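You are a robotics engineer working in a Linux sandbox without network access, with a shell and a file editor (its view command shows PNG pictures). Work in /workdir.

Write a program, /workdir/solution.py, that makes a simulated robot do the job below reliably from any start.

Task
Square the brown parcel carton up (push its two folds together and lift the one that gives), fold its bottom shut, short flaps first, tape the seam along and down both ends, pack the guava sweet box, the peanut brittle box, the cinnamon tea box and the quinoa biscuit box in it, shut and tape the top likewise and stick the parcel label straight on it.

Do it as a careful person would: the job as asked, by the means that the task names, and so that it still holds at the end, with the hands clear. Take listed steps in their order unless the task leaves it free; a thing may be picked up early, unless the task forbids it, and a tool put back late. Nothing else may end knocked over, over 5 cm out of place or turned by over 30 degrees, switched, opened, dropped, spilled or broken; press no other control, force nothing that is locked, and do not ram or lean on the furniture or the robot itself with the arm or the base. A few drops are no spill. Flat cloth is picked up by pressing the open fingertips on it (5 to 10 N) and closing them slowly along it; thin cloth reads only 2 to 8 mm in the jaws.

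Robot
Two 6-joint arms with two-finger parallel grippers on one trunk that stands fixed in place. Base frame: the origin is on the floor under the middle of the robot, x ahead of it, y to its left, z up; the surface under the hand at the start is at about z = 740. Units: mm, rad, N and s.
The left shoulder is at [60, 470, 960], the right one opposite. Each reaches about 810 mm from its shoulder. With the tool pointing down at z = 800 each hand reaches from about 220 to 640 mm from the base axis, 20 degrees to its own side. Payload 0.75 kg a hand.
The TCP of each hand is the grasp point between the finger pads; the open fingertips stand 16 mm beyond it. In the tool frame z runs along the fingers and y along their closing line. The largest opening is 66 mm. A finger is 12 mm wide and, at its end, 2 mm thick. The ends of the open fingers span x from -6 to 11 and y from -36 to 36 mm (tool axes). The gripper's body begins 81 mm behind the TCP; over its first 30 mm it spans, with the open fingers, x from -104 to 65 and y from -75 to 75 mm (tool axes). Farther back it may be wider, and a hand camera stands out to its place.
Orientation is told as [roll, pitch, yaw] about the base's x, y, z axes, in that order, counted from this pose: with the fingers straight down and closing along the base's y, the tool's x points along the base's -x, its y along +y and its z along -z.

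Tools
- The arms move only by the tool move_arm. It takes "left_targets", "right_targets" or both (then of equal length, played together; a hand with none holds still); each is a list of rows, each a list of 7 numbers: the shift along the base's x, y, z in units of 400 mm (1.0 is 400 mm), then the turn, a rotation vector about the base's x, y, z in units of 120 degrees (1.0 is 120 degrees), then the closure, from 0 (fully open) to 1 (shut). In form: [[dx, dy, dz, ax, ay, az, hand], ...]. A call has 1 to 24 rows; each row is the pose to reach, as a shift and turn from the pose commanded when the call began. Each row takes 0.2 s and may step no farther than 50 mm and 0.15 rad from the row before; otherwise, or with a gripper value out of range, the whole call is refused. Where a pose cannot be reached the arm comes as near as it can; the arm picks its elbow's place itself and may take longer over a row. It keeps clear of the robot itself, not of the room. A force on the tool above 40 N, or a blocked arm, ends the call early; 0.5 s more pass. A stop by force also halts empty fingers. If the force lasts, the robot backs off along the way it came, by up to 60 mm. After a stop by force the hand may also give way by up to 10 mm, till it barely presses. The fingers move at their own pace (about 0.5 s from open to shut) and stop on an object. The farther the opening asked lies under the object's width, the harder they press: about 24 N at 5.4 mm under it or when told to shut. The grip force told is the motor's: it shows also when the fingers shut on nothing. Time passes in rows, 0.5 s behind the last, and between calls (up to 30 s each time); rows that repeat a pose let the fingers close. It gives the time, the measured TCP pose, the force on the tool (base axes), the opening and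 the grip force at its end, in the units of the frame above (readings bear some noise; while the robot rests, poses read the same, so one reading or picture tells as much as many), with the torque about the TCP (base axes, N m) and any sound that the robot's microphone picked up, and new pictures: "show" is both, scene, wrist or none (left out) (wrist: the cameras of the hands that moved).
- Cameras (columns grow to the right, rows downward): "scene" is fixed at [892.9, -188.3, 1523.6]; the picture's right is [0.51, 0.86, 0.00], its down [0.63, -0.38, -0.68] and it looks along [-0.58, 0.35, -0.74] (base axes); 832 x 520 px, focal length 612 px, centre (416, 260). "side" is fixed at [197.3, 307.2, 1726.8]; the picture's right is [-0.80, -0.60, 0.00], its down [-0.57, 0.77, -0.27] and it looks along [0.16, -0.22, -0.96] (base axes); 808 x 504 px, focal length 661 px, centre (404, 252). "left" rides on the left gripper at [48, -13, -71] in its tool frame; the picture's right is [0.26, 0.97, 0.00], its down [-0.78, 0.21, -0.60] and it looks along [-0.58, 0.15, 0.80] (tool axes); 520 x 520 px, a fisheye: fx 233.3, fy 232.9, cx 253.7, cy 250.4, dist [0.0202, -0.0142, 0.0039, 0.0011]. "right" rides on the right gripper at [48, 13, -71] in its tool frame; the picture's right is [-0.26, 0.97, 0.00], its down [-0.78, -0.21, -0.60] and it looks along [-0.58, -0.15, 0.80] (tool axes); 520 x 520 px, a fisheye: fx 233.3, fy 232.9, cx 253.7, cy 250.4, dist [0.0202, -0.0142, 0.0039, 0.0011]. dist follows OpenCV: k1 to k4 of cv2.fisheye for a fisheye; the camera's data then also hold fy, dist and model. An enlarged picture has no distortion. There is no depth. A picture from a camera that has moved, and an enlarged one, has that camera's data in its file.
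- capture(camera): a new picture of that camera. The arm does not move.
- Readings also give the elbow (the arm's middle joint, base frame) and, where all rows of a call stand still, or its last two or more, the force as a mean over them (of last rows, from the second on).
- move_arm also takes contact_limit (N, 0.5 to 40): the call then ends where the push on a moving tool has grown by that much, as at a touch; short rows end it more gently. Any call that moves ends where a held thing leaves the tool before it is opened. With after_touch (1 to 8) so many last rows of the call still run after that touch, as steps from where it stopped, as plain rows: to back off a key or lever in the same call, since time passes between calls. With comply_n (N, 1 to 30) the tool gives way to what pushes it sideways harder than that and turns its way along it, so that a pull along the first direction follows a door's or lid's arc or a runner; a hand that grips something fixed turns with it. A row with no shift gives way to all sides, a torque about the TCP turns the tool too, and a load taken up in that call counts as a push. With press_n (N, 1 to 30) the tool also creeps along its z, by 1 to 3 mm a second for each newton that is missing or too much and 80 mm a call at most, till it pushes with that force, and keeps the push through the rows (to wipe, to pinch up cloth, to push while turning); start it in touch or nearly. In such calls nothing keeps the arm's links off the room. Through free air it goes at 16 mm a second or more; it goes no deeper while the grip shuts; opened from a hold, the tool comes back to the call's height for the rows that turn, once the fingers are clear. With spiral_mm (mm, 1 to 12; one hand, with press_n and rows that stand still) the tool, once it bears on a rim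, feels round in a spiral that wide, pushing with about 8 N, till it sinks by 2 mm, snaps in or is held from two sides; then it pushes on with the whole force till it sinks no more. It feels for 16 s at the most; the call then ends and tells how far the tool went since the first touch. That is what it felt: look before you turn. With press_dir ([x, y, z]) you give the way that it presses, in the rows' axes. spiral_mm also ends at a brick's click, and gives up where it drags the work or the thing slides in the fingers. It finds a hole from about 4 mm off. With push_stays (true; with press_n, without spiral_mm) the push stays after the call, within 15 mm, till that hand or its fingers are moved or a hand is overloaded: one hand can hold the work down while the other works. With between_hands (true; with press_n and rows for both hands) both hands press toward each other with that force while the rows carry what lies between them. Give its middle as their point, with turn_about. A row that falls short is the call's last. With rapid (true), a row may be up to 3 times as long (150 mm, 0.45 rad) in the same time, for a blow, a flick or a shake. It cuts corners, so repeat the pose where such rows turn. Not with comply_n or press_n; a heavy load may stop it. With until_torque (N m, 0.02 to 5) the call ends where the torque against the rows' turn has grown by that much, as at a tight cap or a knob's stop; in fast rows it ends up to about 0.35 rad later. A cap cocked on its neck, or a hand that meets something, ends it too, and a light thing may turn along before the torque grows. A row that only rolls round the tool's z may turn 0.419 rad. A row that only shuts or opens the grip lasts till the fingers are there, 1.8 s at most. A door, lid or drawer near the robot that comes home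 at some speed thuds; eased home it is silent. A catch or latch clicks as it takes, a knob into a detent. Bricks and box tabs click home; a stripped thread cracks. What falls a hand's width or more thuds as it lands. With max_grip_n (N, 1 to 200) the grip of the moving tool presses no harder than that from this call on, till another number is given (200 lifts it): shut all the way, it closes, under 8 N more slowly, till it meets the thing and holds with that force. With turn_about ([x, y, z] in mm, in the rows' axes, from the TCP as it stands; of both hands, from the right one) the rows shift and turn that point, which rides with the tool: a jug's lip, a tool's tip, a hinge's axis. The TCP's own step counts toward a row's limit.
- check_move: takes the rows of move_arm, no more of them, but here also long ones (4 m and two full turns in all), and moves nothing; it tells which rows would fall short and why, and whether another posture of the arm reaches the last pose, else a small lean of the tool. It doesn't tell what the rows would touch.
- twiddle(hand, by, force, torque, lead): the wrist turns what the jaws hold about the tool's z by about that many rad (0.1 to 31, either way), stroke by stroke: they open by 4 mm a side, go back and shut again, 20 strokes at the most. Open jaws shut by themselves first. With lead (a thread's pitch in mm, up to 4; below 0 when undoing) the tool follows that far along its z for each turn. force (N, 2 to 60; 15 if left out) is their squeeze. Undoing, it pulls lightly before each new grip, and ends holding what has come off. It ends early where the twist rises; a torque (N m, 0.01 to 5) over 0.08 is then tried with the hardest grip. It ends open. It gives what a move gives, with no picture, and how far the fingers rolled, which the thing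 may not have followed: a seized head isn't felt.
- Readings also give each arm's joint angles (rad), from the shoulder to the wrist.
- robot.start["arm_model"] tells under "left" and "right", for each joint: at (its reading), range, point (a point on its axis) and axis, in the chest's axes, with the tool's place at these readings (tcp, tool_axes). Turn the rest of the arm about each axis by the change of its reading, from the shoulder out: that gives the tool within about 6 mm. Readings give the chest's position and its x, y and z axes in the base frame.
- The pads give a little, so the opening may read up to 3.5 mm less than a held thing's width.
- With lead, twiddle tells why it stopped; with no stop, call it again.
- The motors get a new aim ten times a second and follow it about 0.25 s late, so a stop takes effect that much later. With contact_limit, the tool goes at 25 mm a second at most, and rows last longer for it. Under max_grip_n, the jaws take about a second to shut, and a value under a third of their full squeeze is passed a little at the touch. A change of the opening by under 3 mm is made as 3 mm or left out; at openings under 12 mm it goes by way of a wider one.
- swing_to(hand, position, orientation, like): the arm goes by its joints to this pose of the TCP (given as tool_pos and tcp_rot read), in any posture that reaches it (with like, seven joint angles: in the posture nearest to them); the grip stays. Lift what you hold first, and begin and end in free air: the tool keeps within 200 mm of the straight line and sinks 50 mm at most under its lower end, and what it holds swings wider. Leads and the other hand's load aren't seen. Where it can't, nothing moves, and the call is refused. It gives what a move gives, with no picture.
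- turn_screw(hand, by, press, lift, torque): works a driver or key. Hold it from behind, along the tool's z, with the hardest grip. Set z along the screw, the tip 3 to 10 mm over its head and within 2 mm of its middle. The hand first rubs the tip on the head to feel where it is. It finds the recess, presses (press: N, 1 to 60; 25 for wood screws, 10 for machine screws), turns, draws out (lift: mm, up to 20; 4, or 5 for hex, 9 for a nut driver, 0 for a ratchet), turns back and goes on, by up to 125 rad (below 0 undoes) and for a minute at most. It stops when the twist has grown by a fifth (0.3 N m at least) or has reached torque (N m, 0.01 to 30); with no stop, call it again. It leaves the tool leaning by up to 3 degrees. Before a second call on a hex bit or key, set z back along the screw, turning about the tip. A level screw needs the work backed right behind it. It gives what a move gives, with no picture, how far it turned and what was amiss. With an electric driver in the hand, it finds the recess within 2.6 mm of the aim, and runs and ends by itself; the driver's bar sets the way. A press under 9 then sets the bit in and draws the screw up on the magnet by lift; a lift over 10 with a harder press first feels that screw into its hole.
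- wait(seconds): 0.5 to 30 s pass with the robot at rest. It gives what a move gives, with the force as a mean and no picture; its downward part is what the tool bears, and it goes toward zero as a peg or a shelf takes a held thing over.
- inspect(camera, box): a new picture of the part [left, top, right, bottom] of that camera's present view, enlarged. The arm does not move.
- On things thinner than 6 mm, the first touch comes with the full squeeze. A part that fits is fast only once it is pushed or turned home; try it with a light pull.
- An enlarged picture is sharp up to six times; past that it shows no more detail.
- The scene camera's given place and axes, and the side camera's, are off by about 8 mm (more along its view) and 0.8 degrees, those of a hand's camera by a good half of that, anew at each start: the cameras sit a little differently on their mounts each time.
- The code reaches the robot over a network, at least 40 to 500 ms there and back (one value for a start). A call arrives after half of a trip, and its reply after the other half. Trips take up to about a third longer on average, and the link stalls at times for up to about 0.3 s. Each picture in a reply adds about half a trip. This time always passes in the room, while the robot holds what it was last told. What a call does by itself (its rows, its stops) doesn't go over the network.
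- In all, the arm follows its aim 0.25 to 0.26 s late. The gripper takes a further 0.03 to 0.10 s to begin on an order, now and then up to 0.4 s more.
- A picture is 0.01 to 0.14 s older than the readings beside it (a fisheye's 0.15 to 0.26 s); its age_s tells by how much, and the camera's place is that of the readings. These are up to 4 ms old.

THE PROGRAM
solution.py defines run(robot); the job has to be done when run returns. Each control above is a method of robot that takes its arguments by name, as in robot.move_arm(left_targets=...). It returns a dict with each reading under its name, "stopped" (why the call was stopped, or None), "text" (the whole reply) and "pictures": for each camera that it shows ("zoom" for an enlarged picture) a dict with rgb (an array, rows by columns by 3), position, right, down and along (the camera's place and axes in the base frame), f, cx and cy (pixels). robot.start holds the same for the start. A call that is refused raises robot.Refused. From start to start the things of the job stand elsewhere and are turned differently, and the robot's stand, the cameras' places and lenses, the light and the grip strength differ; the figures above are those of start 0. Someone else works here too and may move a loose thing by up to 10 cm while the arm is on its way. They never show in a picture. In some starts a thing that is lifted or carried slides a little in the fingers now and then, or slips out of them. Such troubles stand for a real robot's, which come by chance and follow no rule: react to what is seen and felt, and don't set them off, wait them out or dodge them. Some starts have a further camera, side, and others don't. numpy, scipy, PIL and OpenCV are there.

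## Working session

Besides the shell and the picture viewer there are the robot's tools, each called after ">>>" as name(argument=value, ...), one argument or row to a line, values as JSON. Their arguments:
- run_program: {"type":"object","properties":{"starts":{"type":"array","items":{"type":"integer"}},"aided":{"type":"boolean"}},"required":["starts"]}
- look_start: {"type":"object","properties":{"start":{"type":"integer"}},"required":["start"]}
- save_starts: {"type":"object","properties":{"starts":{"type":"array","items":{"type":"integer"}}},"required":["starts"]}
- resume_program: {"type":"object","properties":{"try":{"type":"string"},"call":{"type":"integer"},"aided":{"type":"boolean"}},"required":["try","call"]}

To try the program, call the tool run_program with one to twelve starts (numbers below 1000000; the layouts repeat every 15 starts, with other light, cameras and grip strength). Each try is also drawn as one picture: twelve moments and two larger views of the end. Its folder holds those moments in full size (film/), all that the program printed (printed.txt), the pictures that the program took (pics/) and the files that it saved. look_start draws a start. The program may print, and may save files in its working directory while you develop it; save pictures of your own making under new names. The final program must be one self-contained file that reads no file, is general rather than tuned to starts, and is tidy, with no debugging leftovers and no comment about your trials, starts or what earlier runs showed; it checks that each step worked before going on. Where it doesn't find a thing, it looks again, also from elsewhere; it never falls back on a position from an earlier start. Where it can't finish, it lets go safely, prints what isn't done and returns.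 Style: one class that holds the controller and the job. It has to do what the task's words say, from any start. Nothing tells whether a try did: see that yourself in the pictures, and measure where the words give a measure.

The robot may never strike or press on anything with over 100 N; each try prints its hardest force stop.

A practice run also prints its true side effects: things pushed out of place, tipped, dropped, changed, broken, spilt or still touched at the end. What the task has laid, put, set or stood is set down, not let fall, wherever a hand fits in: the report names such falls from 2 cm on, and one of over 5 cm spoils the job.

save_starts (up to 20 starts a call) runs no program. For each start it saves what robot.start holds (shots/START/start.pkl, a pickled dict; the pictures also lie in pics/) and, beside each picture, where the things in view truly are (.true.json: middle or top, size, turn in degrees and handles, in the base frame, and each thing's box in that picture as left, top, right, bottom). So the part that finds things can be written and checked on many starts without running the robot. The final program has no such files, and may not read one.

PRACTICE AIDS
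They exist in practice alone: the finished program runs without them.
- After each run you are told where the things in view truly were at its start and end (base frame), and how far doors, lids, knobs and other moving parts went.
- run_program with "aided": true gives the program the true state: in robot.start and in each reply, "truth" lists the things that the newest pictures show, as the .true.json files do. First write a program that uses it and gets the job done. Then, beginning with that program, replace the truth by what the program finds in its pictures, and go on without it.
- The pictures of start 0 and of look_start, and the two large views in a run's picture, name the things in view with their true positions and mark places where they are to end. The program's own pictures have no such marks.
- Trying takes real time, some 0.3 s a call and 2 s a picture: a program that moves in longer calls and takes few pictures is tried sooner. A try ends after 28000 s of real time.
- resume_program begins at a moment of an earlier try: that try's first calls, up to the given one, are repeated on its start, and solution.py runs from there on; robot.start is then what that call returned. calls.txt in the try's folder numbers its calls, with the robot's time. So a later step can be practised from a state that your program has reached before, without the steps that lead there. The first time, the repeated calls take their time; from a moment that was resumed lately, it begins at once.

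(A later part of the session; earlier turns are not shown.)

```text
truly, at the end (base frame, mm): brown parcel carton middle [506.0, 315.0, 792.0], turned -101.0 degrees; guava sweet box middle [482.0, 363.0, 766.0], turned 78.0 degrees; brown parcel carton inside top [430.0, 330.0, 748.0], turned -101.0 degrees; peanut brittle box middle [458.0, 273.0, 765.0], turned 83.0 degrees; cinnamon tea box middle [356.0, -85.0, 769.0], turned -90.0 degrees; quinoa biscuit box middle [438.0, -160.0, 767.0], turned -91.0 degrees; parcel label middle [537.0, -26.0, 815.0], turned -92.0 degrees; brown parcel carton back top flap middle [353.0, 339.0, 881.0], turned to -1.4 degrees (shut 90.0, open 0.0); brown parcel carton left top flap middle [451.0, 437.0, 877.0], turned to 0.0 degrees (shut 90.0, open 0.0); brown parcel carton right top flap middle [409.0, 217.0, 877.0], turned to -0.5 degrees (shut 90.0, open 0.0); brown parcel carton front top flap middle [506.0, 315.0, 881.0], turned to -1.0 degrees (shut 90.0, open 0.0); brown parcel carton back wall middle [354.0, 338.0, 792.0], turned to 92.4 degrees (shut 90.0, open 0.0); brown parcel carton left wall middle [451.0, 437.0, 792.0], turned to 87.6 degrees (shut 90.0, open 0.0); brown parcel carton right wall middle [408.0, 217.0, 792.0], turned to 87.6 degrees (shut 90.0, open 0.0); brown parcel carton back bottom flap middle [391.0, 331.0, 742.0], turned to 90.2 degrees (shut 90.0, open 0.0); brown parcel carton left bottom flap middle [445.0, 399.0, 746.0], turned to 89.9 degrees (shut 90.0, open 0.0)
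truly, parts that move: brown parcel carton left wall turns from 90 (shut) to 0 (open) degrees: 2 at the start, 2 to 135 on the way, 87.6 at the end; brown parcel carton left top flap turns from 90 (shut) to 0 (open) degrees: 0 at the start, 0 to 0 on the way, 0 at the end; brown parcel carton front top flap turns from 90 (shut) to 0 (open) degrees: 0 at the start, -3.6 to 5.3 on the way, -1 at the end; brown parcel carton left bottom flap turns from 90 (shut) to 0 (open) degrees: 0 at the start, 0 to 145 on the way, 89.9 at the end; brown parcel carton front bottom flap turns from 90 (shut) to 0 (open) degrees: 0 at the start, 0 to 90.3 on the way, 90.2 at the end; brown parcel carton back wall turns from 90 (shut) to 0 (open) degrees: 178 at the start, 45 to 178 on the way, 92.4 at the end; brown parcel carton back top flap turns from 90 (shut) to 0 (open) degrees: 0 at the start, -1.5 to 2.9 on the way, -1.4 at the end; brown parcel carton back bottom flap turns from 90 (shut) to 0 (open) degrees: 0 at the start, -4.4 to 90.3 on the way, 90.2 at the end
the stop); the commanded pose is now the measured one
 537 TROUBLE a move was cut short (stopped in row 3 (right hand): the force on the tool passed its limit at 47 N (the readings are from after the stop); the commanded pose is now the measured one) [('
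 538 !! stopped in row 3 (right hand): the force on the tool passed its limit at 52 N (the readings are from after the stop); the commanded pose is now the measured one
 538 TROUBLE a move was cut short (stopped in row 3 (right hand): the force on the tool passed its limit at 52 N (the readings are from after the stop); the commanded pose is now the measured one) [('
 539 !! stopped in row 3 (right hand): the force on the tool passed its limit at 53 N (the readings are from after the stop); the commanded pose is now the measured one
 539 TROUBLE a move was cut short (stopped in row 3 (right hand): the force on the tool passed its limit at 53 N (the readings are from after the stop); the commanded pose is now the measured one) [('
 540 !! stopped in row 3 (right hand): the force on the tool passed its limit at 51 N (the readings are from after the stop); the commanded pose is now the measured one
 540 TROUBLE a move was cut short (stopped in row 3 (right hand): the force on the tool passed its limit at 51 N (the readings are from after the stop); the commanded pose is now the measured one) [('
 541 !! stopped in row 3 (right hand): the force on the tool passed its limit at 46 N (the readings are from after the stop); the commanded pose is now the measured one
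 541 TROUBLE a move was cut short (stopped in row 3 (right hand): the force on the tool passed its limit at 46 N (the readings are from after the stop); the commanded pose is now the measured one) [('
 542 !! stopped in row 3 (right hand): the force on the tool passed its limit at 48 N (the readings are from after the stop); the commanded pose is now the measured one
 542 TROUBLE a move was cut short (stopped in row 3 (right hand): the force on the tool passed its limit at 48 N (the readings are from after the stop); the commanded pose is now the measured one) [('
 542 FAILED pack the cinnamon tea box a move was cut short (stopped in row 3 (right hand): the force on the tool passed its limit at 48 N (the readings are from after the stop); the commanded pose is 
 543 !! stopped in row 3 (right hand): the force on the tool passed its limit at 49 N (the readings are from after the stop); the commanded pose is now the measured one
 547 END stage 12 t=1340

start 20: the program ran to its end; ended at 534 s after 223 calls; force stops 1, the hardest at 40 N; side effects: parcel is still touched; parcel front bottom is still touched; parcel front top is still touched; picture: runs/075_start20/film.png
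truly, at the start (base frame, mm): brown parcel carton middle [430.0, 385.0, 742.0], turned -73.0 degrees; guava sweet box middle [405.0, -127.0, 768.0], turned 81.0 degrees; brown parcel carton inside top [387.0, 372.0, 818.0], turned -73.0 degrees; peanut brittle box middle [423.0, -16.0, 766.0], turned 81.0 degrees; cinnamon tea box middle [320.0, -113.0, 769.0], turned 81.0 degrees; quinoa biscuit box middle [338.0, -3.0, 767.0], turned 81.0 degrees; parcel label middle [544.0, 32.0, 815.0], turned -77.0 degrees; goods board middle [371.0, -65.0, 744.0], turned 81.0 degrees; brown parcel carton left bottom flap middle [338.0, 393.0, 748.0], turned to 0.0 degrees (shut 90.0, open 0.0); brown parcel carton left wall middle [420.0, 418.0, 748.0], turned to 2.0 degrees (shut 90.0, open 0.0); brown parcel carton front bottom flap middle [345.0, 358.0, 742.0], turned to 0.0 degrees (shut 90.0, open 0.0); brown parcel carton left top flap middle [501.0, 444.0, 748.0], turned to 0.0 degrees (shut 90.0, open 0.0); brown parcel carton front top flap middle [515.0, 411.0, 742.0], turned to 0.0 degrees (shut 90.0, open 0.0); brown parcel carton back bottom flap middle [390.0, 215.0, 751.0], turned to 0.0 degrees (shut 90.0, open 0.0); brown parcel carton back wall middle [474.0, 242.0, 751.0], turned to 178.0 degrees (shut 90.0, open 0.0); brown parcel carton back top flap middle [559.0, 268.0, 751.0], turned to 0.0 degrees (shut 90.0, open 0.0)
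truly, at the end (base frame, mm): guava sweet box middle [405.0, -128.0, 768.0], turned 82.0 degrees; brown parcel carton inside top [185.0, 50.0, 916.0], turned 30.0 degrees; peanut brittle box middle [421.0, -50.0, 766.0], turned 88.0 degrees; cinnamon tea box middle [320.0, -113.0, 769.0], turned 81.0 degrees; quinoa biscuit box middle [332.0, -33.0, 767.0], turned 75.0 degrees; parcel label middle [544.0, 32.0, 815.0], turned -77.0 degrees; brown parcel carton back top flap middle [223.0, 237.0, 832.0], turned to -0.4 degrees (shut 90.0, open 0.0); brown parcel carton right top flap middle [247.0, 250.0, 807.0], turned to 0.8 degrees (shut 90.0, open 0.0); brown parcel carton back wall middle [259.0, 158.0, 814.0], turned to 173.9 degrees (shut 90.0, open 0.0); brown parcel carton front top flap middle [96.0, 169.0, 875.0], turned to 0.5 degrees (shut 90.0, open 0.0); brown parcel carton left top flap middle [74.0, 149.0, 899.0], turned to -0.1 degrees (shut 90.0, open 0.0); brown parcel carton left wall middle [109.0, 74.0, 882.0], turned to 6.1 degrees (shut 90.0, open 0.0); brown parcel carton back bottom flap middle [295.0, 79.0, 795.0], turned to -0.3 degrees (shut 90.0, open 0.0); brown parcel carton right bottom flap middle [316.0, 99.0, 771.0], turned to 0.6 degrees (shut 90.0, open 0.0)
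truly, parts that move: brown parcel carton left bottom flap turns from 90 (shut) to 0 (open) degrees: 0 at the start, 0 to 0.7 on the way, 0.2 at the end; brown parcel carton left wall turns from 90 (shut) to 0 (open) degrees: 2 at the start, 2 to 46.2 on the way, 6.1 at the end; brown parcel carton front bottom flap turns from 90 (shut) to 0 (open) degrees: 0 at the start, 0 to 0.2 on the way, 0.2 at the end; brown parcel carton left top flap turns from 90 (shut) to 0 (open) degrees: 0 at the start, -0.1 to 0.8 on the way, -0.1 at the end; brown parcel carton front top flap turns from 90 (shut) to 0 (open) degrees: 0 at the start, 0 to 0.6 on the way, 0.5 at the end; brown parcel carton back bottom flap turns from 90 (shut) to 0 (open) degrees: 0 at the start, -0.6 to 0.3 on the way, -0.3 at the end; brown parcel carton back wall turns from 90 (shut) to 0 (open) degrees: 178 at the start, 133.8 to 178 on the way, 173.9 at the end; brown parcel carton back top flap turns from 90 (shut) to 0 (open) degrees: 0 at the start, -0.5 to 0.7 on the way, -0.4 at the end
  71 !! stopped in row 7 (right hand): the force on the tool passed its limit at 40 N (the readings are from after the stop); the commanded pose is now the measured one
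  71 TROUBLE a move was cut short (stopped in row 7 (right hand): the force on the tool passed its limit at 40 N (the readings are from after the stop); the commanded pose is now the measured one) [('
 158 TROUBLE the right hand has come down on something [('square', 985), ('push_folds', 87), ('push_folds', 1048)]
 172 TROUBLE the carton cannot be found [('square', 963), ('locate', 898)]
 184 TROUBLE the carton cannot be found [('square', 963), ('locate', 898)]
 196 TROUBLE the carton cannot be found [('square', 963), ('locate', 898)]
 208 TROUBLE the carton cannot be found [('square', 963), ('locate', 898)]
 220 TROUBLE the carton cannot be found [('square', 963), ('locate', 898)]
 220 FAILED square the carton the carton cannot be found
 223 END stage 1 t=534

start 21: the program ran to its end; ended at 122 s after 61 calls; force stops 0; side effects: none; picture: runs/075_start21/film.png
truly, at the start (base frame, mm): brown parcel carton middle [367.0, 319.0, 742.0], turned -59.0 degrees; guava sweet box middle [309.0, -248.0, 768.0], turned 11.0 degrees; brown parcel carton inside top [329.0, 295.0, 818.0], turned -59.0 degrees; peanut brittle box middle [419.0, -227.0, 766.0], turned 11.0 degrees; cinnamon tea box middle [293.0, -163.0, 769.0], turned 11.0 degrees; quinoa biscuit box middle [403.0, -142.0, 767.0], turned 11.0 degrees; parcel label middle [529.0, -78.0, 815.0], turned -90.0 degrees; goods board middle [356.0, -195.0, 744.0], turned 11.0 degrees; label feeder middle [555.0, -78.0, 777.0], turned -90.0 degrees; brown parcel carton back bottom flap middle [369.0, 144.0, 751.0], turned to 0.0 degrees (shut 90.0, open 0.0); brown parcel carton back wall middle [445.0, 191.0, 751.0], turned to 178.0 degrees (shut 90.0, open 0.0); brown parcel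 carton front bottom flap middle [291.0, 272.0, 742.0], turned to 0.0 degrees (shut 90.0, open 0.0); brown parcel carton left bottom flap middle [276.0, 305.0, 748.0], turned to 0.0 degrees (shut 90.0, open 0.0); brown parcel carton left wall middle [349.0, 349.0, 748.0], turned to 2.0 degrees (shut 90.0, open 0.0); brown parcel carton back top flap middle [521.0, 237.0, 751.0], turned to 0.0 degrees (shut 90.0, open 0.0); brown parcel carton front top flap middle [443.0, 365.0, 742.0], turned to 0.0 degrees (shut 90.0, open 0.0)
truly, at the end (base frame, mm): brown parcel carton middle [367.0, 319.0, 742.0], turned -59.0 degrees; guava sweet box middle [309.0, -248.0, 768.0], turned 11.0 degrees; brown parcel carton inside top [329.0, 295.0, 818.0], turned -59.0 degrees; peanut brittle box middle [419.0, -227.0, 766.0], turned 11.0 degrees; cinnamon tea box middle [293.0, -163.0, 769.0], turned 11.0 degrees; quinoa biscuit box middle [403.0, -142.0, 767.0], turned 11.0 degrees; parcel label middle [529.0, -78.0, 815.0], turned -90.0 degrees; brown parcel carton left wall middle [349.0, 349.0, 748.0], turned to 2.0 degrees (shut 90.0, open 0.0); brown parcel carton left bottom flap middle [276.0, 305.0, 748.0], turned to 0.0 degrees (shut 90.0, open 0.0); brown parcel carton left top flap middle [421.0, 393.0, 748.0], turned to 0.0 degrees (shut 90.0, open 0.0); brown parcel carton front bottom flap middle [291.0, 272.0, 742.0], turned to 0.0 degrees (shut 90.0, open 0.0); brown parcel carton front top flap middle [443.0, 365.0, 742.0], turned to 0.0 degrees (shut 90.0, open 0.0); goods board middle [356.0, -195.0, 744.0], turned 11.0 degrees; red tape gun middle [465.0, 584.0, 769.0], turned 3.0 degrees; brown parcel carton back wall middle [445.0, 191.0, 751.0], turned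 to 178.0 degrees (shut 90.0, open 0.0); brown parcel carton back bottom flap middle [369.0, 144.0, 751.0], turned to 0.0 degrees (shut 90.0, open 0.0)
truly, parts that move: brown parcel carton back bottom flap turns from 90 (shut) to 0 (open) degrees: 0 at the start, 0 to 0 on the way, 0 at the end; brown parcel carton back wall turns from 90 (shut) to 0 (open) degrees: 178 at the start, 178 to 178 on the way, 178 at the end; brown parcel carton front bottom flap turns from 90 (shut) to 0 (open) degrees: 0 at the start, 0 to 0 on the way, 0 at the end; brown parcel carton left bottom flap turns from 90 (shut) to 0 (open) degrees: 0 at the start, 0 to 0 on the way, 0 at the end; brown parcel carton left wall turns from 90 (shut) to 0 (open) degrees: 2 at the start, 2 to 2 on the way, 2 at the end; brown parcel carton back top flap turns from 90 (shut) to 0 (open) degrees: 0 at the start, 0 to 0 on the way, 0 at the end; brown parcel carton front top flap turns from 90 (shut) to 0 (open) degrees: 0 at the start, 0 to 0 on the way, 0 at the end; brown parcel carton left top flap turns from 90 (shut) to 0 (open) degrees: 0 at the start, 0 to 0 on the way, 0 at the end
  34 TROUBLE the left hand has no room for its next move [('square', 987), ('slide', 86), ('slide', 1009)]
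  38 TROUBLE the left hand has no room for its next move [('square', 987), ('slide', 86), ('slide', 1009)]
  42 TROUBLE the left hand has no room for its next move [('square', 987), ('slide', 86), ('slide', 1009)]
  46 TROUBLE the left hand has no room for its next move [('square', 987), ('slide', 86), ('slide', 1009)]
  50 TROUBLE the left hand has no room for its next move [('square', 987), ('slide', 86), ('slide', 1009)]
  54 TROUBLE the left hand has no room for its next move [('square', 987), ('slide', 86), ('slide', 1009)]
  58 TROUBLE the left hand has no room for its next move [('square', 987), ('slide', 86), ('slide', 1009)]
  58 FAILED square the carton the left hand has no room for its next move
  61 END stage 1 t=122

start 22: the program ran to its end; ended at 1785 s after 770 calls; force stops 0; side effects: none; picture: runs/075_start22/film.png
truly, at the start (base frame, mm): brown parcel carton middle [376.0, 266.0, 742.0], turned -52.0 degrees; guava sweet box middle [370.0, -262.0, 768.0], turned 72.0 degrees; brown parcel carton inside top [340.0, 238.0, 818.0], turned -52.0 degrees; peanut brittle box middle [404.0, -156.0, 766.0], turned 72.0 degrees; cinnamon tea box middle [288.0, -236.0, 769.0], turned 72.0 degrees; quinoa biscuit box middle [322.0, -130.0, 767.0], turned 72.0 degrees; parcel label middle [526.0, -71.0, 815.0], turned -81.0 degrees; goods board middle [346.0, -196.0, 744.0], turned 72.0 degrees; brown parcel carton left bottom flap middle [287.0, 241.0, 748.0], turned to 0.0 degrees (shut 90.0, open 0.0); brown parcel carton left wall middle [354.0, 293.0, 748.0], turned to 2.0 degrees (shut 90.0, open 0.0); brown parcel carton front bottom flap middle [306.0, 211.0, 742.0], turned to 0.0 degrees (shut 90.0, open 0.0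); brown parcel carton back bottom flap middle [399.0, 93.0, 751.0], turned to 0.0 degrees (shut 90.0, open 0.0); brown parcel carton back wall middle [468.0, 148.0, 751.0], turned to 178.0 degrees (shut 90.0, open 0.0); label feeder middle [552.0, -67.0, 777.0], turned -81.0 degrees; brown parcel carton left top flap middle [420.0, 346.0, 748.0], turned to 0.0 degrees (shut 90.0, open 0.0); brown parcel carton front top flap middle [445.0, 321.0, 742.0], turned to 0.0 degrees (shut 90.0, open 0.0)
truly, at the end (base frame, mm): brown parcel carton middle [487.0, 243.0, 792.0], turned -103.0 degrees; guava sweet box middle [459.0, 294.0, 766.0], turned 79.0 degrees; brown parcel carton inside top [412.0, 259.0, 748.0], turned -103.0 degrees; peanut brittle box middle [441.0, 208.0, 765.0], turned -97.0 degrees; cinnamon tea box middle [387.0, 312.0, 767.0], turned 78.0 degrees; quinoa biscuit box middle [367.0, 215.0, 765.0], turned 78.0 degrees; parcel label middle [381.0, 268.0, 845.0], turned -12.0 degrees; brown parcel carton left top flap middle [429.0, 329.0, 839.0], turned to 90.0 degrees (shut 90.0, open 0.0); brown parcel carton back top flap middle [374.0, 264.0, 843.0], turned to 90.3 degrees (shut 90.0, open 0.0); brown parcel carton front top flap middle [450.0, 251.0, 843.0], turned to 90.2 degrees (shut 90.0, open 0.0); brown parcel carton back wall middle [336.0, 273.0, 792.0], turned to 91.5 degrees (shut 90.0, open 0.0); brown parcel carton left wall middle [436.0, 367.0, 792.0], turned to 88.5 degrees (shut 90.0, open 0.0); brown parcel carton right top flap middle [395.0, 186.0, 839.0], turned to 90.0 degrees (shut 90.0, open 0.0); brown parcel carton left bottom flap middle [429.0, 329.0, 745.0], turned to 89.7 degrees (shut 90.0, open 0.0); brown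 parcel carton back bottom flap middle [374.0, 264.0, 742.0], turned to 90.0 degrees (shut 90.0, open 0.0); red tape gun middle [447.0, 511.0, 769.0], turned 28.0 degrees
truly, parts that move: brown parcel carton left bottom flap turns from 90 (shut) to 0 (open) degrees: 0 at the start, 0 to 142.2 on the way, 89.7 at the end; brown parcel carton left wall turns from 90 (shut) to 0 (open) degrees: 2 at the start, 2 to 135 on the way, 88.5 at the end; brown parcel carton front bottom flap turns from 90 (shut) to 0 (open) degrees: 0 at the start, -1.4 to 90.3 on the way, 90 at the end; brown parcel carton back bottom flap turns from 90 (shut) to 0 (open) degrees: 0 at the start, -5.7 to 90.3 on the way, 90 at the end; brown parcel carton back wall turns from 90 (shut) to 0 (open) degrees: 178 at the start, 45 to 178 on the way, 91.5 at the end; brown parcel carton left top flap turns from 90 (shut) to 0 (open) degrees: 0 at the start, -0.6 to 132.5 on the way, 90 at the end; brown parcel carton front top flap turns from 90 (shut) to 0 (open) degrees: 0 at the start, -3.6 to 90.3 on the way, 90.2 at the end; brown parcel carton back top flap turns from 90 (shut) to 0 (open) degrees: 0 at the start, -1.5 to 90.3 on the way, 90.3 at the end
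 258 TROUBLE the right hand cannot reach [ 410.  177. 1020.] [('tape', 1337), ('tape_left', 1353), ('travel', 655)]
 406 !! stopped in row 5 (left hand): the held thing left the tool; the commanded pose is now the measured one
 406 TROUBLE the guava sweet box has slipped from the left hand [('<lambda>', 1645), ('pack', 1460), ('carry', 1438)]
 515 !! stopped in row 5 (right hand): the held thing left the tool; the commanded pose is now the measured one
 515 TROUBLE the quinoa biscuit box has slipped from the right hand [('<lambda>', 1645), ('pack', 1457), ('hand_over', 1481)]
 686 !! stopped in row 15 (left hand): the held thing left the tool; the commanded pose is now the measured one
 686 TROUBLE the gun has slipped from the left hand [('tape', 1339), ('put_back', 1589), ('travel', 655)]
 708 TROUBLE a move was cut short (out of reach) [('stick_label', 1528), ('take_label', 1515), ('travel', 655)]
 770 END stage 20 t=1785

start 23: the program ran to its end; ended at 1975 s after 839 calls; force stops 0; side effects: none; picture: runs/075_start23/film.png
truly, at the start (base frame, mm): brown parcel carton middle [523.0, 269.0, 742.0], turned -120.0 degrees; guava sweet box middle [429.0, -81.0, 768.0], turned -111.0 degrees; brown parcel carton inside top [484.0, 291.0, 818.0], turned -120.0 degrees; peanut brittle box middle [389.0, -186.0, 766.0], turned -111.0 degrees; cinnamon tea box middle [509.0, -112.0, 769.0], turned -111.0 degrees; quinoa biscuit box middle [469.0, -217.0, 767.0], turned -111.0 degrees; parcel label middle [646.0, -82.0, 815.0], turned -88.0 degrees; brown parcel carton back bottom flap middle [371.0, 183.0, 751.0], turned to 0.0 degrees (shut 90.0, open 0.0); brown parcel carton front bottom flap middle [446.0, 313.0, 742.0], turned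 to 0.0 degrees (shut 90.0, open 0.0); brown parcel carton right bottom flap middle [357.0, 151.0, 744.0], turned to -0.0 degrees (shut 90.0, open 0.0); brown parcel carton left bottom flap middle [466.0, 342.0, 748.0], turned to 0.0 degrees (shut 90.0, open 0.0); brown parcel carton back wall middle [448.0, 139.0, 751.0], turned to 178.0 degrees (shut 90.0, open 0.0); brown parcel carton right wall middle [431.0, 108.0, 744.0], turned to 2.0 degrees (shut 90.0, open 0.0); brown parcel carton left wall middle [540.0, 299.0, 748.0], turned to 2.0 degrees (shut 90.0, open 0.0); goods board middle [449.0, -149.0, 744.0], turned -111.0 degrees; brown parcel carton back top flap middle [526.0, 95.0, 751.0], turned to 0.0 degrees (shut 90.0, open 0.0)
truly, at the end (base frame, mm): brown parcel carton middle [488.0, 240.0, 792.0], turned -102.0 degrees; guava sweet box middle [460.0, 292.0, 766.0], turned -104.0 degrees; brown parcel carton inside top [413.0, 257.0, 748.0], turned -102.0 degrees; peanut brittle box middle [439.0, 208.0, 765.0], turned 82.0 degrees; cinnamon tea box middle [384.0, 315.0, 767.0], turned -102.0 degrees; quinoa biscuit box middle [363.0, 223.0, 765.0], turned 76.0 degrees; parcel label middle [383.0, 265.0, 845.0], turned -14.0 degrees; brown parcel carton left top flap middle [429.0, 328.0, 839.0], turned to 90.0 degrees (shut 90.0, open 0.0); brown parcel carton back top flap middle [375.0, 264.0, 843.0], turned to 90.3 degrees (shut 90.0, open 0.0); brown parcel carton front top flap middle [450.0, 249.0, 843.0], turned to 90.2 degrees (shut 90.0, open 0.0); brown parcel carton back wall middle [337.0, 272.0, 792.0], turned to 90.5 degrees (shut 90.0, open 0.0); brown parcel carton left wall middle [436.0, 366.0, 792.0], turned to 89.5 degrees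 (shut 90.0, open 0.0); brown parcel carton right top flap middle [396.0, 185.0, 839.0], turned to 90.0 degrees (shut 90.0, open 0.0); brown parcel carton left bottom flap middle [429.0, 328.0, 745.0], turned to 89.7 degrees (shut 90.0, open 0.0); brown parcel carton back bottom flap middle [375.0, 264.0, 742.0], turned to 90.0 degrees (shut 90.0, open 0.0); brown parcel carton right wall middle [388.0, 147.0, 792.0], turned to 89.5 degrees (shut 90.0, open 0.0)
truly, parts that move: brown parcel carton back bottom flap turns from 90 (shut) to 0 (open) degrees: 0 at the start, -5 to 90.3 on the way, 90 at the end; brown parcel carton front bottom flap turns from 90 (shut) to 0 (open) degrees: 0 at the start, -1.3 to 90.3 on the way, 90 at the end; brown parcel carton right bottom flap turns from 90 (shut) to 0 (open) degrees: -0 at the start, -0 to 139.9 on the way, 89.7 at the end; brown parcel carton left bottom flap turns from 90 (shut) to 0 (open) degrees: 0 at the start, 0 to 141.5 on the way, 89.7 at the end; brown parcel carton back wall turns from 90 (shut) to 0 (open) degrees: 178 at the start, 45 to 178 on the way, 90.5 at the end; brown parcel carton right wall turns from 90 (shut) to 0 (open) degrees: 2 at the start, 2 to 135 on the way, 89.5 at the end; brown parcel carton left wall turns from 90 (shut) to 0 (open) degrees: 2 at the start, 2 to 135 on the way, 89.5 at the end; brown parcel carton back top flap turns from 90 (shut) to 0 (open) degrees: 0 at the start, -1.9 to 90.3 on the way, 90.3 at the end
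 839 END stage 20 t=1975

start 24: the program ran to its end; ended at 607 s after 236 calls; force stops 0; side effects: none; picture: runs/075_start24/film.png
truly, at the start (base frame, mm): brown parcel carton middle [466.0, 259.0, 742.0], turned -86.0 degrees; guava sweet box middle [451.0, -200.0, 768.0], turned 86.0 degrees; brown parcel carton inside top [421.0, 256.0, 818.0], turned -86.0 degrees; peanut brittle box middle [459.0, -88.0, 766.0], turned 86.0 degrees; cinnamon tea box middle [365.0, -193.0, 769.0], turned 86.0 degrees; quinoa biscuit box middle [373.0, -81.0, 767.0], turned 86.0 degrees; parcel label middle [584.0, -68.0, 815.0], turned -90.0 degrees; brown parcel carton left wall middle [463.0, 294.0, 748.0], turned to 2.0 degrees (shut 90.0, open 0.0); brown parcel carton left bottom flap middle [379.0, 288.0, 748.0], turned to 0.0 degrees (shut 90.0, open 0.0); brown parcel carton front bottom flap middle [377.0, 253.0, 742.0], turned to 0.0 degrees (shut 90.0, open 0.0); brown parcel carton left top flap middle [548.0, 300.0, 748.0], turned to 0.0 degrees (shut 90.0, open 0.0); brown parcel carton front top flap middle [554.0, 265.0, 742.0], turned to 0.0 degrees (shut 90.0, open 0.0); brown parcel carton back wall middle [476.0, 110.0, 751.0], turned to 178.0 degrees (shut 90.0, open 0.0); brown parcel carton back bottom flap middle [387.0, 104.0, 751.0], turned to 0.0 degrees (shut 90.0, open 0.0); goods board middle [412.0, -140.0, 744.0], turned 86.0 degrees; brown parcel carton back top flap middle [565.0, 116.0, 751.0], turned to 0.0 degrees (shut 90.0, open 0.0)
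truly, at the end (base frame, mm): brown parcel carton middle [457.0, 225.0, 742.0], turned -96.0 degrees; guava sweet box middle [451.0, -202.0, 768.0], turned 86.0 degrees; brown parcel carton inside top [413.0, 230.0, 819.0], turned -96.0 degrees; peanut brittle box middle [458.0, -97.0, 766.0], turned 88.0 degrees; cinnamon tea box middle [365.0, -195.0, 769.0], turned 85.0 degrees; quinoa biscuit box middle [374.0, -88.0, 767.0], turned 84.0 degrees; parcel label middle [585.0, -68.0, 815.0], turned -90.0 degrees; brown parcel carton left bottom flap middle [377.0, 269.0, 750.0], turned to -1.3 degrees (shut 90.0, open 0.0); brown parcel carton front bottom flap middle [369.0, 235.0, 742.0], turned to -0.9 degrees (shut 90.0, open 0.0); brown parcel carton left wall middle [461.0, 260.0, 749.0], turned to 2.0 degrees (shut 90.0, open 0.0); red tape gun middle [505.0, 536.0, 769.0], turned -6.0 degrees
truly, parts that move: brown parcel carton left wall turns from 90 (shut) to 0 (open) degrees: 2 at the start, 2 to 2 on the way, 2 at the end; brown parcel carton left bottom flap turns from 90 (shut) to 0 (open) degrees: 0 at the start, -2 to 0 on the way, -1.3 at the end; brown parcel carton front bottom flap turns from 90 (shut) to 0 (open) degrees: 0 at the start, -0.9 to 0.9 on the way, -0.9 at the end; brown parcel carton left top flap turns from 90 (shut) to 0 (open) degrees: 0 at the start, 0 to 0.1 on the way, 0.1 at the end; brown parcel carton front top flap turns from 90 (shut) to 0 (open) degrees: 0 at the start, 0 to 0.1 on the way, 0.1 at the end; brown parcel carton back wall turns from 90 (shut) to 0 (open) degrees: 178 at the start, 178 to 178 on the way, 178 at the end; brown parcel carton back bottom flap turns from 90 (shut) to 0 (open) degrees: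 0 at the start, -1 to 0.5 on the way, -1 at the end; brown parcel carton back top flap turns from 90 (shut) to 0 (open) degrees: 0 at the start, -1.1 to 0 on the way, -0.7 at the end
  95 TROUBLE the folds do not give [('square', 985), ('push_folds', 87), ('push_folds', 1056)]
 147 TROUBLE the folds do not give [('square', 985), ('push_folds', 87), ('push_folds', 1056)]
 208 TROUBLE the folds do not give [('square', 985), ('push_folds', 87), ('push_folds', 1056)]
 228 FAILED square the carton the folds do not give
 236 END stage 1 t=607

start 25: the program ran to its end; ended at 1799 s after 669 calls; force stops 1, the hardest at 40 N; side effects: none; picture: runs/075_start25/film.png
truly, at the start (base frame, mm): guava sweet box middle [415.0, -50.0, 768.0], turned -85.0 degrees; brown parcel carton inside top [499.0, 308.0, 818.0], turned -96.0 degrees; peanut brittle box middle [425.0, -162.0, 766.0], turned -85.0 degrees; cinnamon tea box middle [501.0, -43.0, 769.0], turned -85.0 degrees; quinoa biscuit box middle [510.0, -154.0, 767.0], turned -85.0 degrees; parcel label middle [624.0, -91.0, 815.0], turned -74.0 degrees; brown parcel carton back bottom flap middle [439.0, 163.0, 751.0], turned to 0.0 degrees (shut 90.0, open 0.0); brown parcel carton front bottom flap middle [455.0, 313.0, 742.0], turned to 0.0 degrees (shut 90.0, open 0.0); brown parcel carton left bottom flap middle [462.0, 347.0, 748.0], turned to 0.0 degrees (shut 90.0, open 0.0); brown parcel carton right bottom flap middle [440.0, 128.0, 744.0], turned to -0.0 degrees (shut 90.0, open 0.0); brown parcel carton back wall middle [528.0, 154.0, 751.0], turned to 178.0 degrees (shut 90.0, open 0.0); goods board middle [463.0, -102.0, 744.0], turned -85.0 degrees; brown parcel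 carton left wall middle [547.0, 338.0, 748.0], turned to 2.0 degrees (shut 90.0, open 0.0); brown parcel carton right wall middle [524.0, 119.0, 744.0], turned to 2.0 degrees (shut 90.0, open 0.0); brown parcel carton back top flap middle [616.0, 145.0, 751.0], turned to 0.0 degrees (shut 90.0, open 0.0); brown parcel carton front top flap middle [631.0, 294.0, 742.0], turned to 0.0 degrees (shut 90.0, open 0.0)
truly, at the end (base frame, mm): brown parcel carton middle [488.0, 245.0, 792.0], turned -102.0 degrees; guava sweet box middle [462.0, 289.0, 766.0], turned 71.0 degrees; peanut brittle box middle [442.0, 206.0, 765.0], turned -97.0 degrees; cinnamon tea box middle [386.0, 314.0, 767.0], turned -99.0 degrees; quinoa biscuit box middle [365.0, 220.0, 765.0], turned 76.0 degrees; parcel label middle [381.0, 272.0, 845.0], turned -12.0 degrees; brown parcel carton left top flap middle [427.0, 332.0, 839.0], turned to 89.9 degrees (shut 90.0, open 0.0); brown parcel carton back top flap middle [374.0, 266.0, 843.0], turned to 90.2 degrees (shut 90.0, open 0.0); brown parcel carton front top flap middle [450.0, 253.0, 843.0], turned to 90.2 degrees (shut 90.0, open 0.0); brown parcel carton back wall middle [337.0, 274.0, 792.0], turned to 91.1 degrees (shut 90.0, open 0.0); brown parcel carton left wall middle [435.0, 369.0, 792.0], turned to 88.9 degrees (shut 90.0, open 0.0); brown parcel carton right top flap middle [397.0, 187.0, 839.0], turned to 89.9 degrees (shut 90.0, open 0.0); brown parcel carton left bottom flap middle [427.0, 332.0, 745.0], turned to 89.7 degrees (shut 90.0, open 0.0); brown parcel carton back bottom flap middle [374.0, 266.0, 742.0], turned to 90.0 degrees (shut 90.0, open 0.0); brown parcel carton right wall middle [389.0, 150.0,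 792.0], turned to 88.9 degrees (shut 90.0, open 0.0); brown parcel carton front bottom flap middle [450.0, 253.0, 742.0], turned to 90.0 degrees (shut 90.0, open 0.0)
truly, parts that move: brown parcel carton back bottom flap turns from 90 (shut) to 0 (open) degrees: 0 at the start, -3.6 to 90.3 on the way, 90 at the end; brown parcel carton front bottom flap turns from 90 (shut) to 0 (open) degrees: 0 at the start, -0.8 to 90.3 on the way, 90 at the end; brown parcel carton left bottom flap turns from 90 (shut) to 0 (open) degrees: 0 at the start, 0 to 140.4 on the way, 89.7 at the end; brown parcel carton right bottom flap turns from 90 (shut) to 0 (open) degrees: -0 at the start, -0.1 to 140.1 on the way, 89.7 at the end; brown parcel carton back wall turns from 90 (shut) to 0 (open) degrees: 178 at the start, 45 to 178 on the way, 91.1 at the end; brown parcel carton left wall turns from 90 (shut) to 0 (open) degrees: 2 at the start, 2 to 135 on the way, 88.9 at the end; brown parcel carton right wall turns from 90 (shut) to 0 (open) degrees: 2 at the start, 2 to 135 on the way, 88.9 at the end; brown parcel carton back top flap turns from 90 (shut) to 0 (open) degrees: 0 at the start, -1.5 to 90.3 on the way, 90.2 at the end
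 301 !! stopped in row 6 (left hand): the force on the tool passed its limit at 40 N (the readings are from after the stop); the commanded pose is now the measured one
 301 TROUBLE a move was cut short (stopped in row 6 (left hand): the force on the tool passed its limit at 40 N (the readings are from after the stop); the commanded pose is now the measured one) [('<
 481 !! stopped in row 9 (left hand): the held thing left the tool; the commanded pose is now the measured one
 669 END stage 20 t=1799

start 26: the program ran to its end; ended at 1639 s after 653 calls; force stops 0; side effects: none; picture: runs/075_start26/film.png
truly, at the start (base frame, mm): brown parcel carton middle [372.0, 294.0, 742.0], turned -88.0 degrees; guava sweet box middle [328.0, -54.0, 768.0], turned -89.0 degrees; brown parcel carton inside top [327.0, 292.0, 818.0], turned -88.0 degrees; peanut brittle box middle [331.0, -166.0, 766.0], turned -89.0 degrees; cinnamon tea box middle [414.0, -52.0, 769.0], turned -89.0 degrees; quinoa biscuit box middle [417.0, -164.0, 767.0], turned -89.0 degrees; parcel label middle [533.0, -31.0, 815.0], turned -110.0 degrees; brown parcel carton left wall middle [371.0, 329.0, 748.0], turned to 2.0 degrees (shut 90.0, open 0.0); brown parcel carton left bottom flap middle [286.0, 326.0, 748.0], turned to 0.0 degrees (shut 90.0, open 0.0); brown parcel carton front bottom flap middle [283.0, 291.0, 742.0], turned to 0.0 degrees (shut 90.0, open 0.0); brown parcel carton left top flap middle [456.0, 332.0, 748.0], turned to 0.0 degrees (shut 90.0, open 0.0); brown parcel carton front top flap middle [461.0, 297.0, 742.0], turned to 0.0 degrees (shut 90.0, open 0.0); brown parcel carton back wall middle [377.0, 144.0, 751.0], turned to 178.0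 degrees (shut 90.0, open 0.0); brown parcel carton back bottom flap middle [289.0, 141.0, 751.0], turned to 0.0 degrees (shut 90.0, open 0.0); brown parcel carton back top flap middle [466.0, 147.0, 751.0], turned to 0.0 degrees (shut 90.0, open 0.0); goods board middle [373.0, -109.0, 744.0], turned -89.0 degrees
truly, at the end (base frame, mm): brown parcel carton middle [490.0, 247.0, 792.0], turned -103.0 degrees; guava sweet box middle [463.0, 302.0, 766.0], turned 78.0 degrees; brown parcel carton inside top [415.0, 264.0, 748.0], turned -103.0 degrees; peanut brittle box middle [441.0, 211.0, 765.0], turned -96.0 degrees; cinnamon tea box middle [389.0, 316.0, 767.0], turned -101.0 degrees; quinoa biscuit box middle [368.0, 227.0, 765.0], turned -106.0 degrees; parcel label middle [378.0, 266.0, 845.0], turned 167.0 degrees; brown parcel carton back top flap middle [376.0, 268.0, 843.0], turned to 90.2 degrees (shut 90.0, open 0.0); brown parcel carton left top flap middle [431.0, 334.0, 839.0], turned to 89.9 degrees (shut 90.0, open 0.0); brown parcel carton front top flap middle [452.0, 256.0, 843.0], turned to 90.2 degrees (shut 90.0, open 0.0); brown parcel carton back wall middle [339.0, 277.0, 792.0], turned to 91.6 degrees (shut 90.0, open 0.0); brown parcel carton left wall middle [438.0, 371.0, 792.0], turned to 88.4 degrees (shut 90.0, open 0.0); brown parcel carton right top flap middle [397.0, 190.0, 839.0], turned to 89.9 degrees (shut 90.0, open 0.0); brown parcel carton left bottom flap middle [431.0, 334.0, 745.0], turned to 89.7 degrees (shut 90.0, open 0.0); brown parcel carton back bottom flap middle [376.0, 268.0, 742.0], turned to 90.0 degrees (shut 90.0, open 0.0); brown parcel carton right wall middle [390.0, 153.0, 792.0], turned to 88.4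 degrees (shut 90.0, open 0.0)
truly, parts that move: brown parcel carton left wall turns from 90 (shut) to 0 (open) degrees: 2 at the start, 2 to 135 on the way, 88.4 at the end; brown parcel carton left bottom flap turns from 90 (shut) to 0 (open) degrees: 0 at the start, 0 to 142 on the way, 89.7 at the end; brown parcel carton front bottom flap turns from 90 (shut) to 0 (open) degrees: 0 at the start, -0.1 to 90.3 on the way, 90 at the end; brown parcel carton left top flap turns from 90 (shut) to 0 (open) degrees: 0 at the start, -0.5 to 132.5 on the way, 89.9 at the end; brown parcel carton front top flap turns from 90 (shut) to 0 (open) degrees: 0 at the start, -3.6 to 90.3 on the way, 90.2 at the end; brown parcel carton back wall turns from 90 (shut) to 0 (open) degrees: 178 at the start, 45 to 178 on the way, 91.6 at the end; brown parcel carton back bottom flap turns from 90 (shut) to 0 (open) degrees: 0 at the start, -5.8 to 90.3 on the way, 90 at the end; brown parcel carton back top flap turns from 90 (shut) to 0 (open) degrees: 0 at the start, -1.5 to 90.3 on the way, 90.2 at the end
 241 TROUBLE a move was cut short (out of reach) [('tape', 1332), ('taped', 1269), ('locate', 894)]
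 653 END stage 20 t=1639

start 27: the program ran to its end; ended at 1795 s after 725 calls; force stops 0; side effects: none; picture: runs/075_start27/film.png
truly, at the start (base frame, mm): brown parcel carton middle [528.0, 316.0, 742.0], turned -97.0 degrees; guava sweet box middle [505.0, -161.0, 768.0], turned 104.0 degrees; brown parcel carton inside top [484.0, 322.0, 818.0], turned -97.0 degrees; peanut brittle box middle [478.0, -52.0, 766.0], turned 104.0 degrees; cinnamon tea box middle [421.0, -181.0, 769.0], turned 104.0 degrees; quinoa biscuit box middle [395.0, -72.0, 767.0], turned 104.0 degrees; parcel label middle [650.0, -76.0, 815.0], turned -75.0 degrees; brown parcel carton front bottom flap middle [440.0, 327.0, 742.0], turned to 0.0 degrees (shut 90.0, open 0.0); brown parcel carton left bottom flap middle [448.0, 362.0, 748.0], turned to 0.0 degrees (shut 90.0, open 0.0); brown parcel carton left wall middle [533.0, 351.0, 748.0], turned to 2.0 degrees (shut 90.0, open 0.0); brown parcel carton back bottom flap middle [421.0, 179.0, 751.0], turned to 0.0 degrees (shut 90.0, open 0.0); brown parcel carton back wall middle [509.0, 168.0, 751.0], turned to 178.0 degrees (shut 90.0, open 0.0); brown parcel carton left top flap middle [617.0, 340.0, 748.0], turned to 0.0 degrees (shut 90.0, open 0.0); brown parcel carton front top flap middle [616.0, 305.0, 742.0], turned to 0.0 degrees (shut 90.0, open 0.0); goods board middle [450.0, -116.0, 744.0], turned 104.0 degrees; brown parcel carton back top flap middle [598.0, 156.0, 751.0], turned to 0.0 degrees (shut 90.0, open 0.0)
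truly, at the end (base frame, mm): brown parcel carton middle [488.0, 244.0, 792.0], turned -103.0 degrees; guava sweet box middle [462.0, 294.0, 766.0], turned -108.0 degrees; brown parcel carton inside top [413.0, 261.0, 748.0], turned -103.0 degrees; peanut brittle box middle [442.0, 208.0, 765.0], turned -95.0 degrees; cinnamon tea box middle [388.0, 314.0, 767.0], turned -101.0 degrees; quinoa biscuit box middle [366.0, 218.0, 765.0], turned 76.0 degrees; parcel label middle [376.0, 268.0, 845.0], turned -13.0 degrees; brown parcel carton left top flap middle [429.0, 331.0, 839.0], turned to 90.0 degrees (shut 90.0, open 0.0); brown parcel carton back top flap middle [374.0, 266.0, 843.0], turned to 90.3 degrees (shut 90.0, open 0.0); brown parcel carton front top flap middle [450.0, 252.0, 843.0], turned to 90.2 degrees (shut 90.0, open 0.0); brown parcel carton back wall middle [337.0, 274.0, 792.0], turned to 91.5 degrees (shut 90.0, open 0.0); brown parcel carton left wall middle [437.0, 368.0, 792.0], turned to 88.5 degrees (shut 90.0, open 0.0); brown parcel carton right top flap middle [395.0, 187.0, 839.0], turned to 90.0 degrees (shut 90.0, open 0.0); brown parcel carton left bottom flap middle [429.0, 331.0, 745.0], turned to 89.7 degrees (shut 90.0, open 0.0); brown parcel carton back bottom flap middle [374.0, 266.0, 742.0], turned to 90.0 degrees (shut 90.0, open 0.0); brown parcel carton right wall middle [387.0, 150.0, 792.0], turned to 88.5 degrees (shut 90.0, open 0.0)
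truly, parts that move: brown parcel carton front bottom flap turns from 90 (shut) to 0 (open) degrees: 0 at the start, -1.5 to 90.3 on the way, 90 at the end; brown parcel carton left bottom flap turns from 90 (shut) to 0 (open) degrees: 0 at the start, 0 to 140.2 on the way, 89.7 at the end; brown parcel carton left wall turns from 90 (shut) to 0 (open) degrees: 2 at the start, 2 to 135 on the way, 88.5 at the end; brown parcel carton back bottom flap turns from 90 (shut) to 0 (open) degrees: 0 at the start, -3.1 to 90.3 on the way, 90 at the end; brown parcel carton back wall turns from 90 (shut) to 0 (open) degrees: 178 at the start, 45 to 178 on the way, 91.5 at the end; brown parcel carton left top flap turns from 90 (shut) to 0 (open) degrees: 0 at the start, -0.7 to 132.4 on the way, 90 at the end; brown parcel carton front top flap turns from 90 (shut) to 0 (open) degrees: 0 at the start, -2.7 to 90.3 on the way, 90.2 at the end; brown parcel carton back top flap turns from 90 (shut) to 0 (open) degrees: 0 at the start, -3.1 to 90.3 on the way, 90.3 at the end
 337 TROUBLE the carton has moved [('<lambda>', 1644), ('stand_up', 1092), ('confirm', 908)]
 347 TROUBLE the carton has moved [('<lambda>', 1644), ('stand_up', 1092), ('confirm', 908)]
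 725 END stage 20 t=1795

start 29: the program ran to its end; ended at 1228 s after 490 calls; force stops 0; side effects: none; picture: runs/075_start29/film.png
truly, at the start (base frame, mm): brown parcel carton middle [427.0, 264.0, 742.0], turned -88.0 degrees; guava sweet box middle [429.0, -196.0, 768.0], turned 95.0 degrees; brown parcel carton inside top [383.0, 262.0, 818.0], turned -88.0 degrees; peanut brittle box middle [419.0, -84.0, 766.0], turned 95.0 degrees; cinnamon tea box middle [343.0, -203.0, 769.0], turned 95.0 degrees; quinoa biscuit box middle [333.0, -92.0, 767.0], turned 95.0 degrees; parcel label middle [597.0, -66.0, 815.0], turned -67.0 degrees; brown parcel carton left wall middle [426.0, 299.0, 748.0], turned to 2.0 degrees (shut 90.0, open 0.0); brown parcel carton left top flap middle [511.0, 302.0, 748.0], turned to 0.0 degrees (shut 90.0, open 0.0); brown parcel carton left bottom flap middle [341.0, 295.0, 748.0], turned to 0.0 degrees (shut 90.0, open 0.0); brown parcel carton front top flap middle [516.0, 267.0, 742.0], turned to 0.0 degrees (shut 90.0, open 0.0); brown parcel carton front bottom flap middle [339.0, 260.0, 742.0], turned to 0.0 degrees (shut 90.0, open 0.0); brown parcel carton back wall middle [433.0, 114.0, 751.0], turned to 178.0 degrees (shut 90.0, open 0.0); brown parcel carton back top flap middle [522.0, 117.0, 751.0], turned to 0.0 degrees (shut 90.0, open 0.0); brown parcel carton back bottom flap middle [345.0, 110.0, 751.0], turned to 0.0 degrees (shut 90.0, open 0.0); goods board middle [381.0, -144.0, 744.0], turned 95.0 degrees
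truly, at the end (base frame, mm): brown parcel carton middle [337.0, 275.0, 866.0], turned -93.0 degrees; guava sweet box middle [429.0, -196.0, 768.0], turned 95.0 degrees; brown parcel carton inside top [413.0, 271.0, 911.0], turned -93.0 degrees; peanut brittle box middle [419.0, -84.0, 766.0], turned 95.0 degrees; cinnamon tea box middle [343.0, -203.0, 769.0], turned 95.0 degrees; quinoa biscuit box middle [333.0, -92.0, 767.0], turned 95.0 degrees; parcel label middle [597.0, -66.0, 815.0], turned -67.0 degrees; brown parcel carton left bottom flap middle [416.0, 342.0, 913.0], turned to 90.0 degrees (shut 90.0, open 0.0); brown parcel carton front bottom flap middle [375.0, 273.0, 917.0], turned to 90.3 degrees (shut 90.0, open 0.0); brown parcel carton left wall middle [419.0, 380.0, 866.0], turned to 88.1 degrees (shut 90.0, open 0.0); brown parcel carton back bottom flap middle [452.0, 264.0, 917.0], turned to 90.2 degrees (shut 90.0, open 0.0); brown parcel carton right bottom flap middle [410.0, 195.0, 913.0], turned to 90.0 degrees (shut 90.0, open 0.0); brown parcel carton back wall middle [490.0, 262.0, 866.0], turned to 91.9 degrees (shut 90.0, open 0.0); brown parcel carton left top flap middle [419.0, 380.0, 782.0], turned to 0.0 degrees (shut 90.0, open 0.0); brown parcel carton front top flap middle [336.0, 275.0, 778.0], turned to -0.3 degrees (shut 90.0, open 0.0); brown parcel carton right wall middle [407.0, 157.0, 866.0], turned to 88.1 degrees (shut 90.0, open 0.0)
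truly, parts that move: brown parcel carton left wall turns from 90 (shut) to 0 (open) degrees: 2 at the start, 2 to 135 on the way, 88.1 at the end; brown parcel carton left top flap turns from 90 (shut) to 0 (open) degrees: 0 at the start, 0 to 0 on the way, 0 at the end; brown parcel carton left bottom flap turns from 90 (shut) to 0 (open) degrees: 0 at the start, 0 to 142.4 on the way, 90 at the end; brown parcel carton front top flap turns from 90 (shut) to 0 (open) degrees: 0 at the start, -0.5 to 0.9 on the way, -0.3 at the end; brown parcel carton front bottom flap turns from 90 (shut) to 0 (open) degrees: 0 at the start, 0 to 90.3 on the way, 90.3 at the end; brown parcel carton back wall turns from 90 (shut) to 0 (open) degrees: 178 at the start, 45 to 178 on the way, 91.9 at the end; brown parcel carton back top flap turns from 90 (shut) to 0 (open) degrees: 0 at the start, 0 to 2.5 on the way, 1.2 at the end; brown parcel carton back bottom flap turns from 90 (shut) to 0 (open) degrees: 0 at the start, -2.5 to 90.3 on the way, 90.2 at the end
 306 TROUBLE the right hand cannot reach [ 411.  178. 1020.] [('tape', 1337), ('tape_left', 1353), ('travel', 655)]
 334 TROUBLE the right hand cannot reach [ 410.  178. 1020.] [('tape', 1337), ('tape_left', 1353), ('travel', 655)]
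 362 TROUBLE the right hand cannot reach [ 410.  178. 1020.] [('tape', 1337), ('tape_left', 1353), ('travel', 655)]
 391 TROUBLE the right hand cannot reach [ 409.  177. 1020.] [('tape', 1337), ('tape_left', 1353), ('travel', 655)]
 420 TROUBLE the right hand cannot reach [ 410.  177. 1020.] [('tape', 1337), ('tape_left', 1353), ('travel', 655)]
 449 TROUBLE the right hand cannot reach [ 409.  178. 1020.] [('tape', 1337), ('tape_left', 1353), ('travel', 655)]
 479 TROUBLE the right hand cannot reach [ 410.  177. 1020.] [('tape', 1337), ('tape_left', 1353), ('travel', 655)]
 479 FAILED tape the bottom the right hand cannot reach [ 410.  177. 1020.]
 490 END stage 7 t=1228
```

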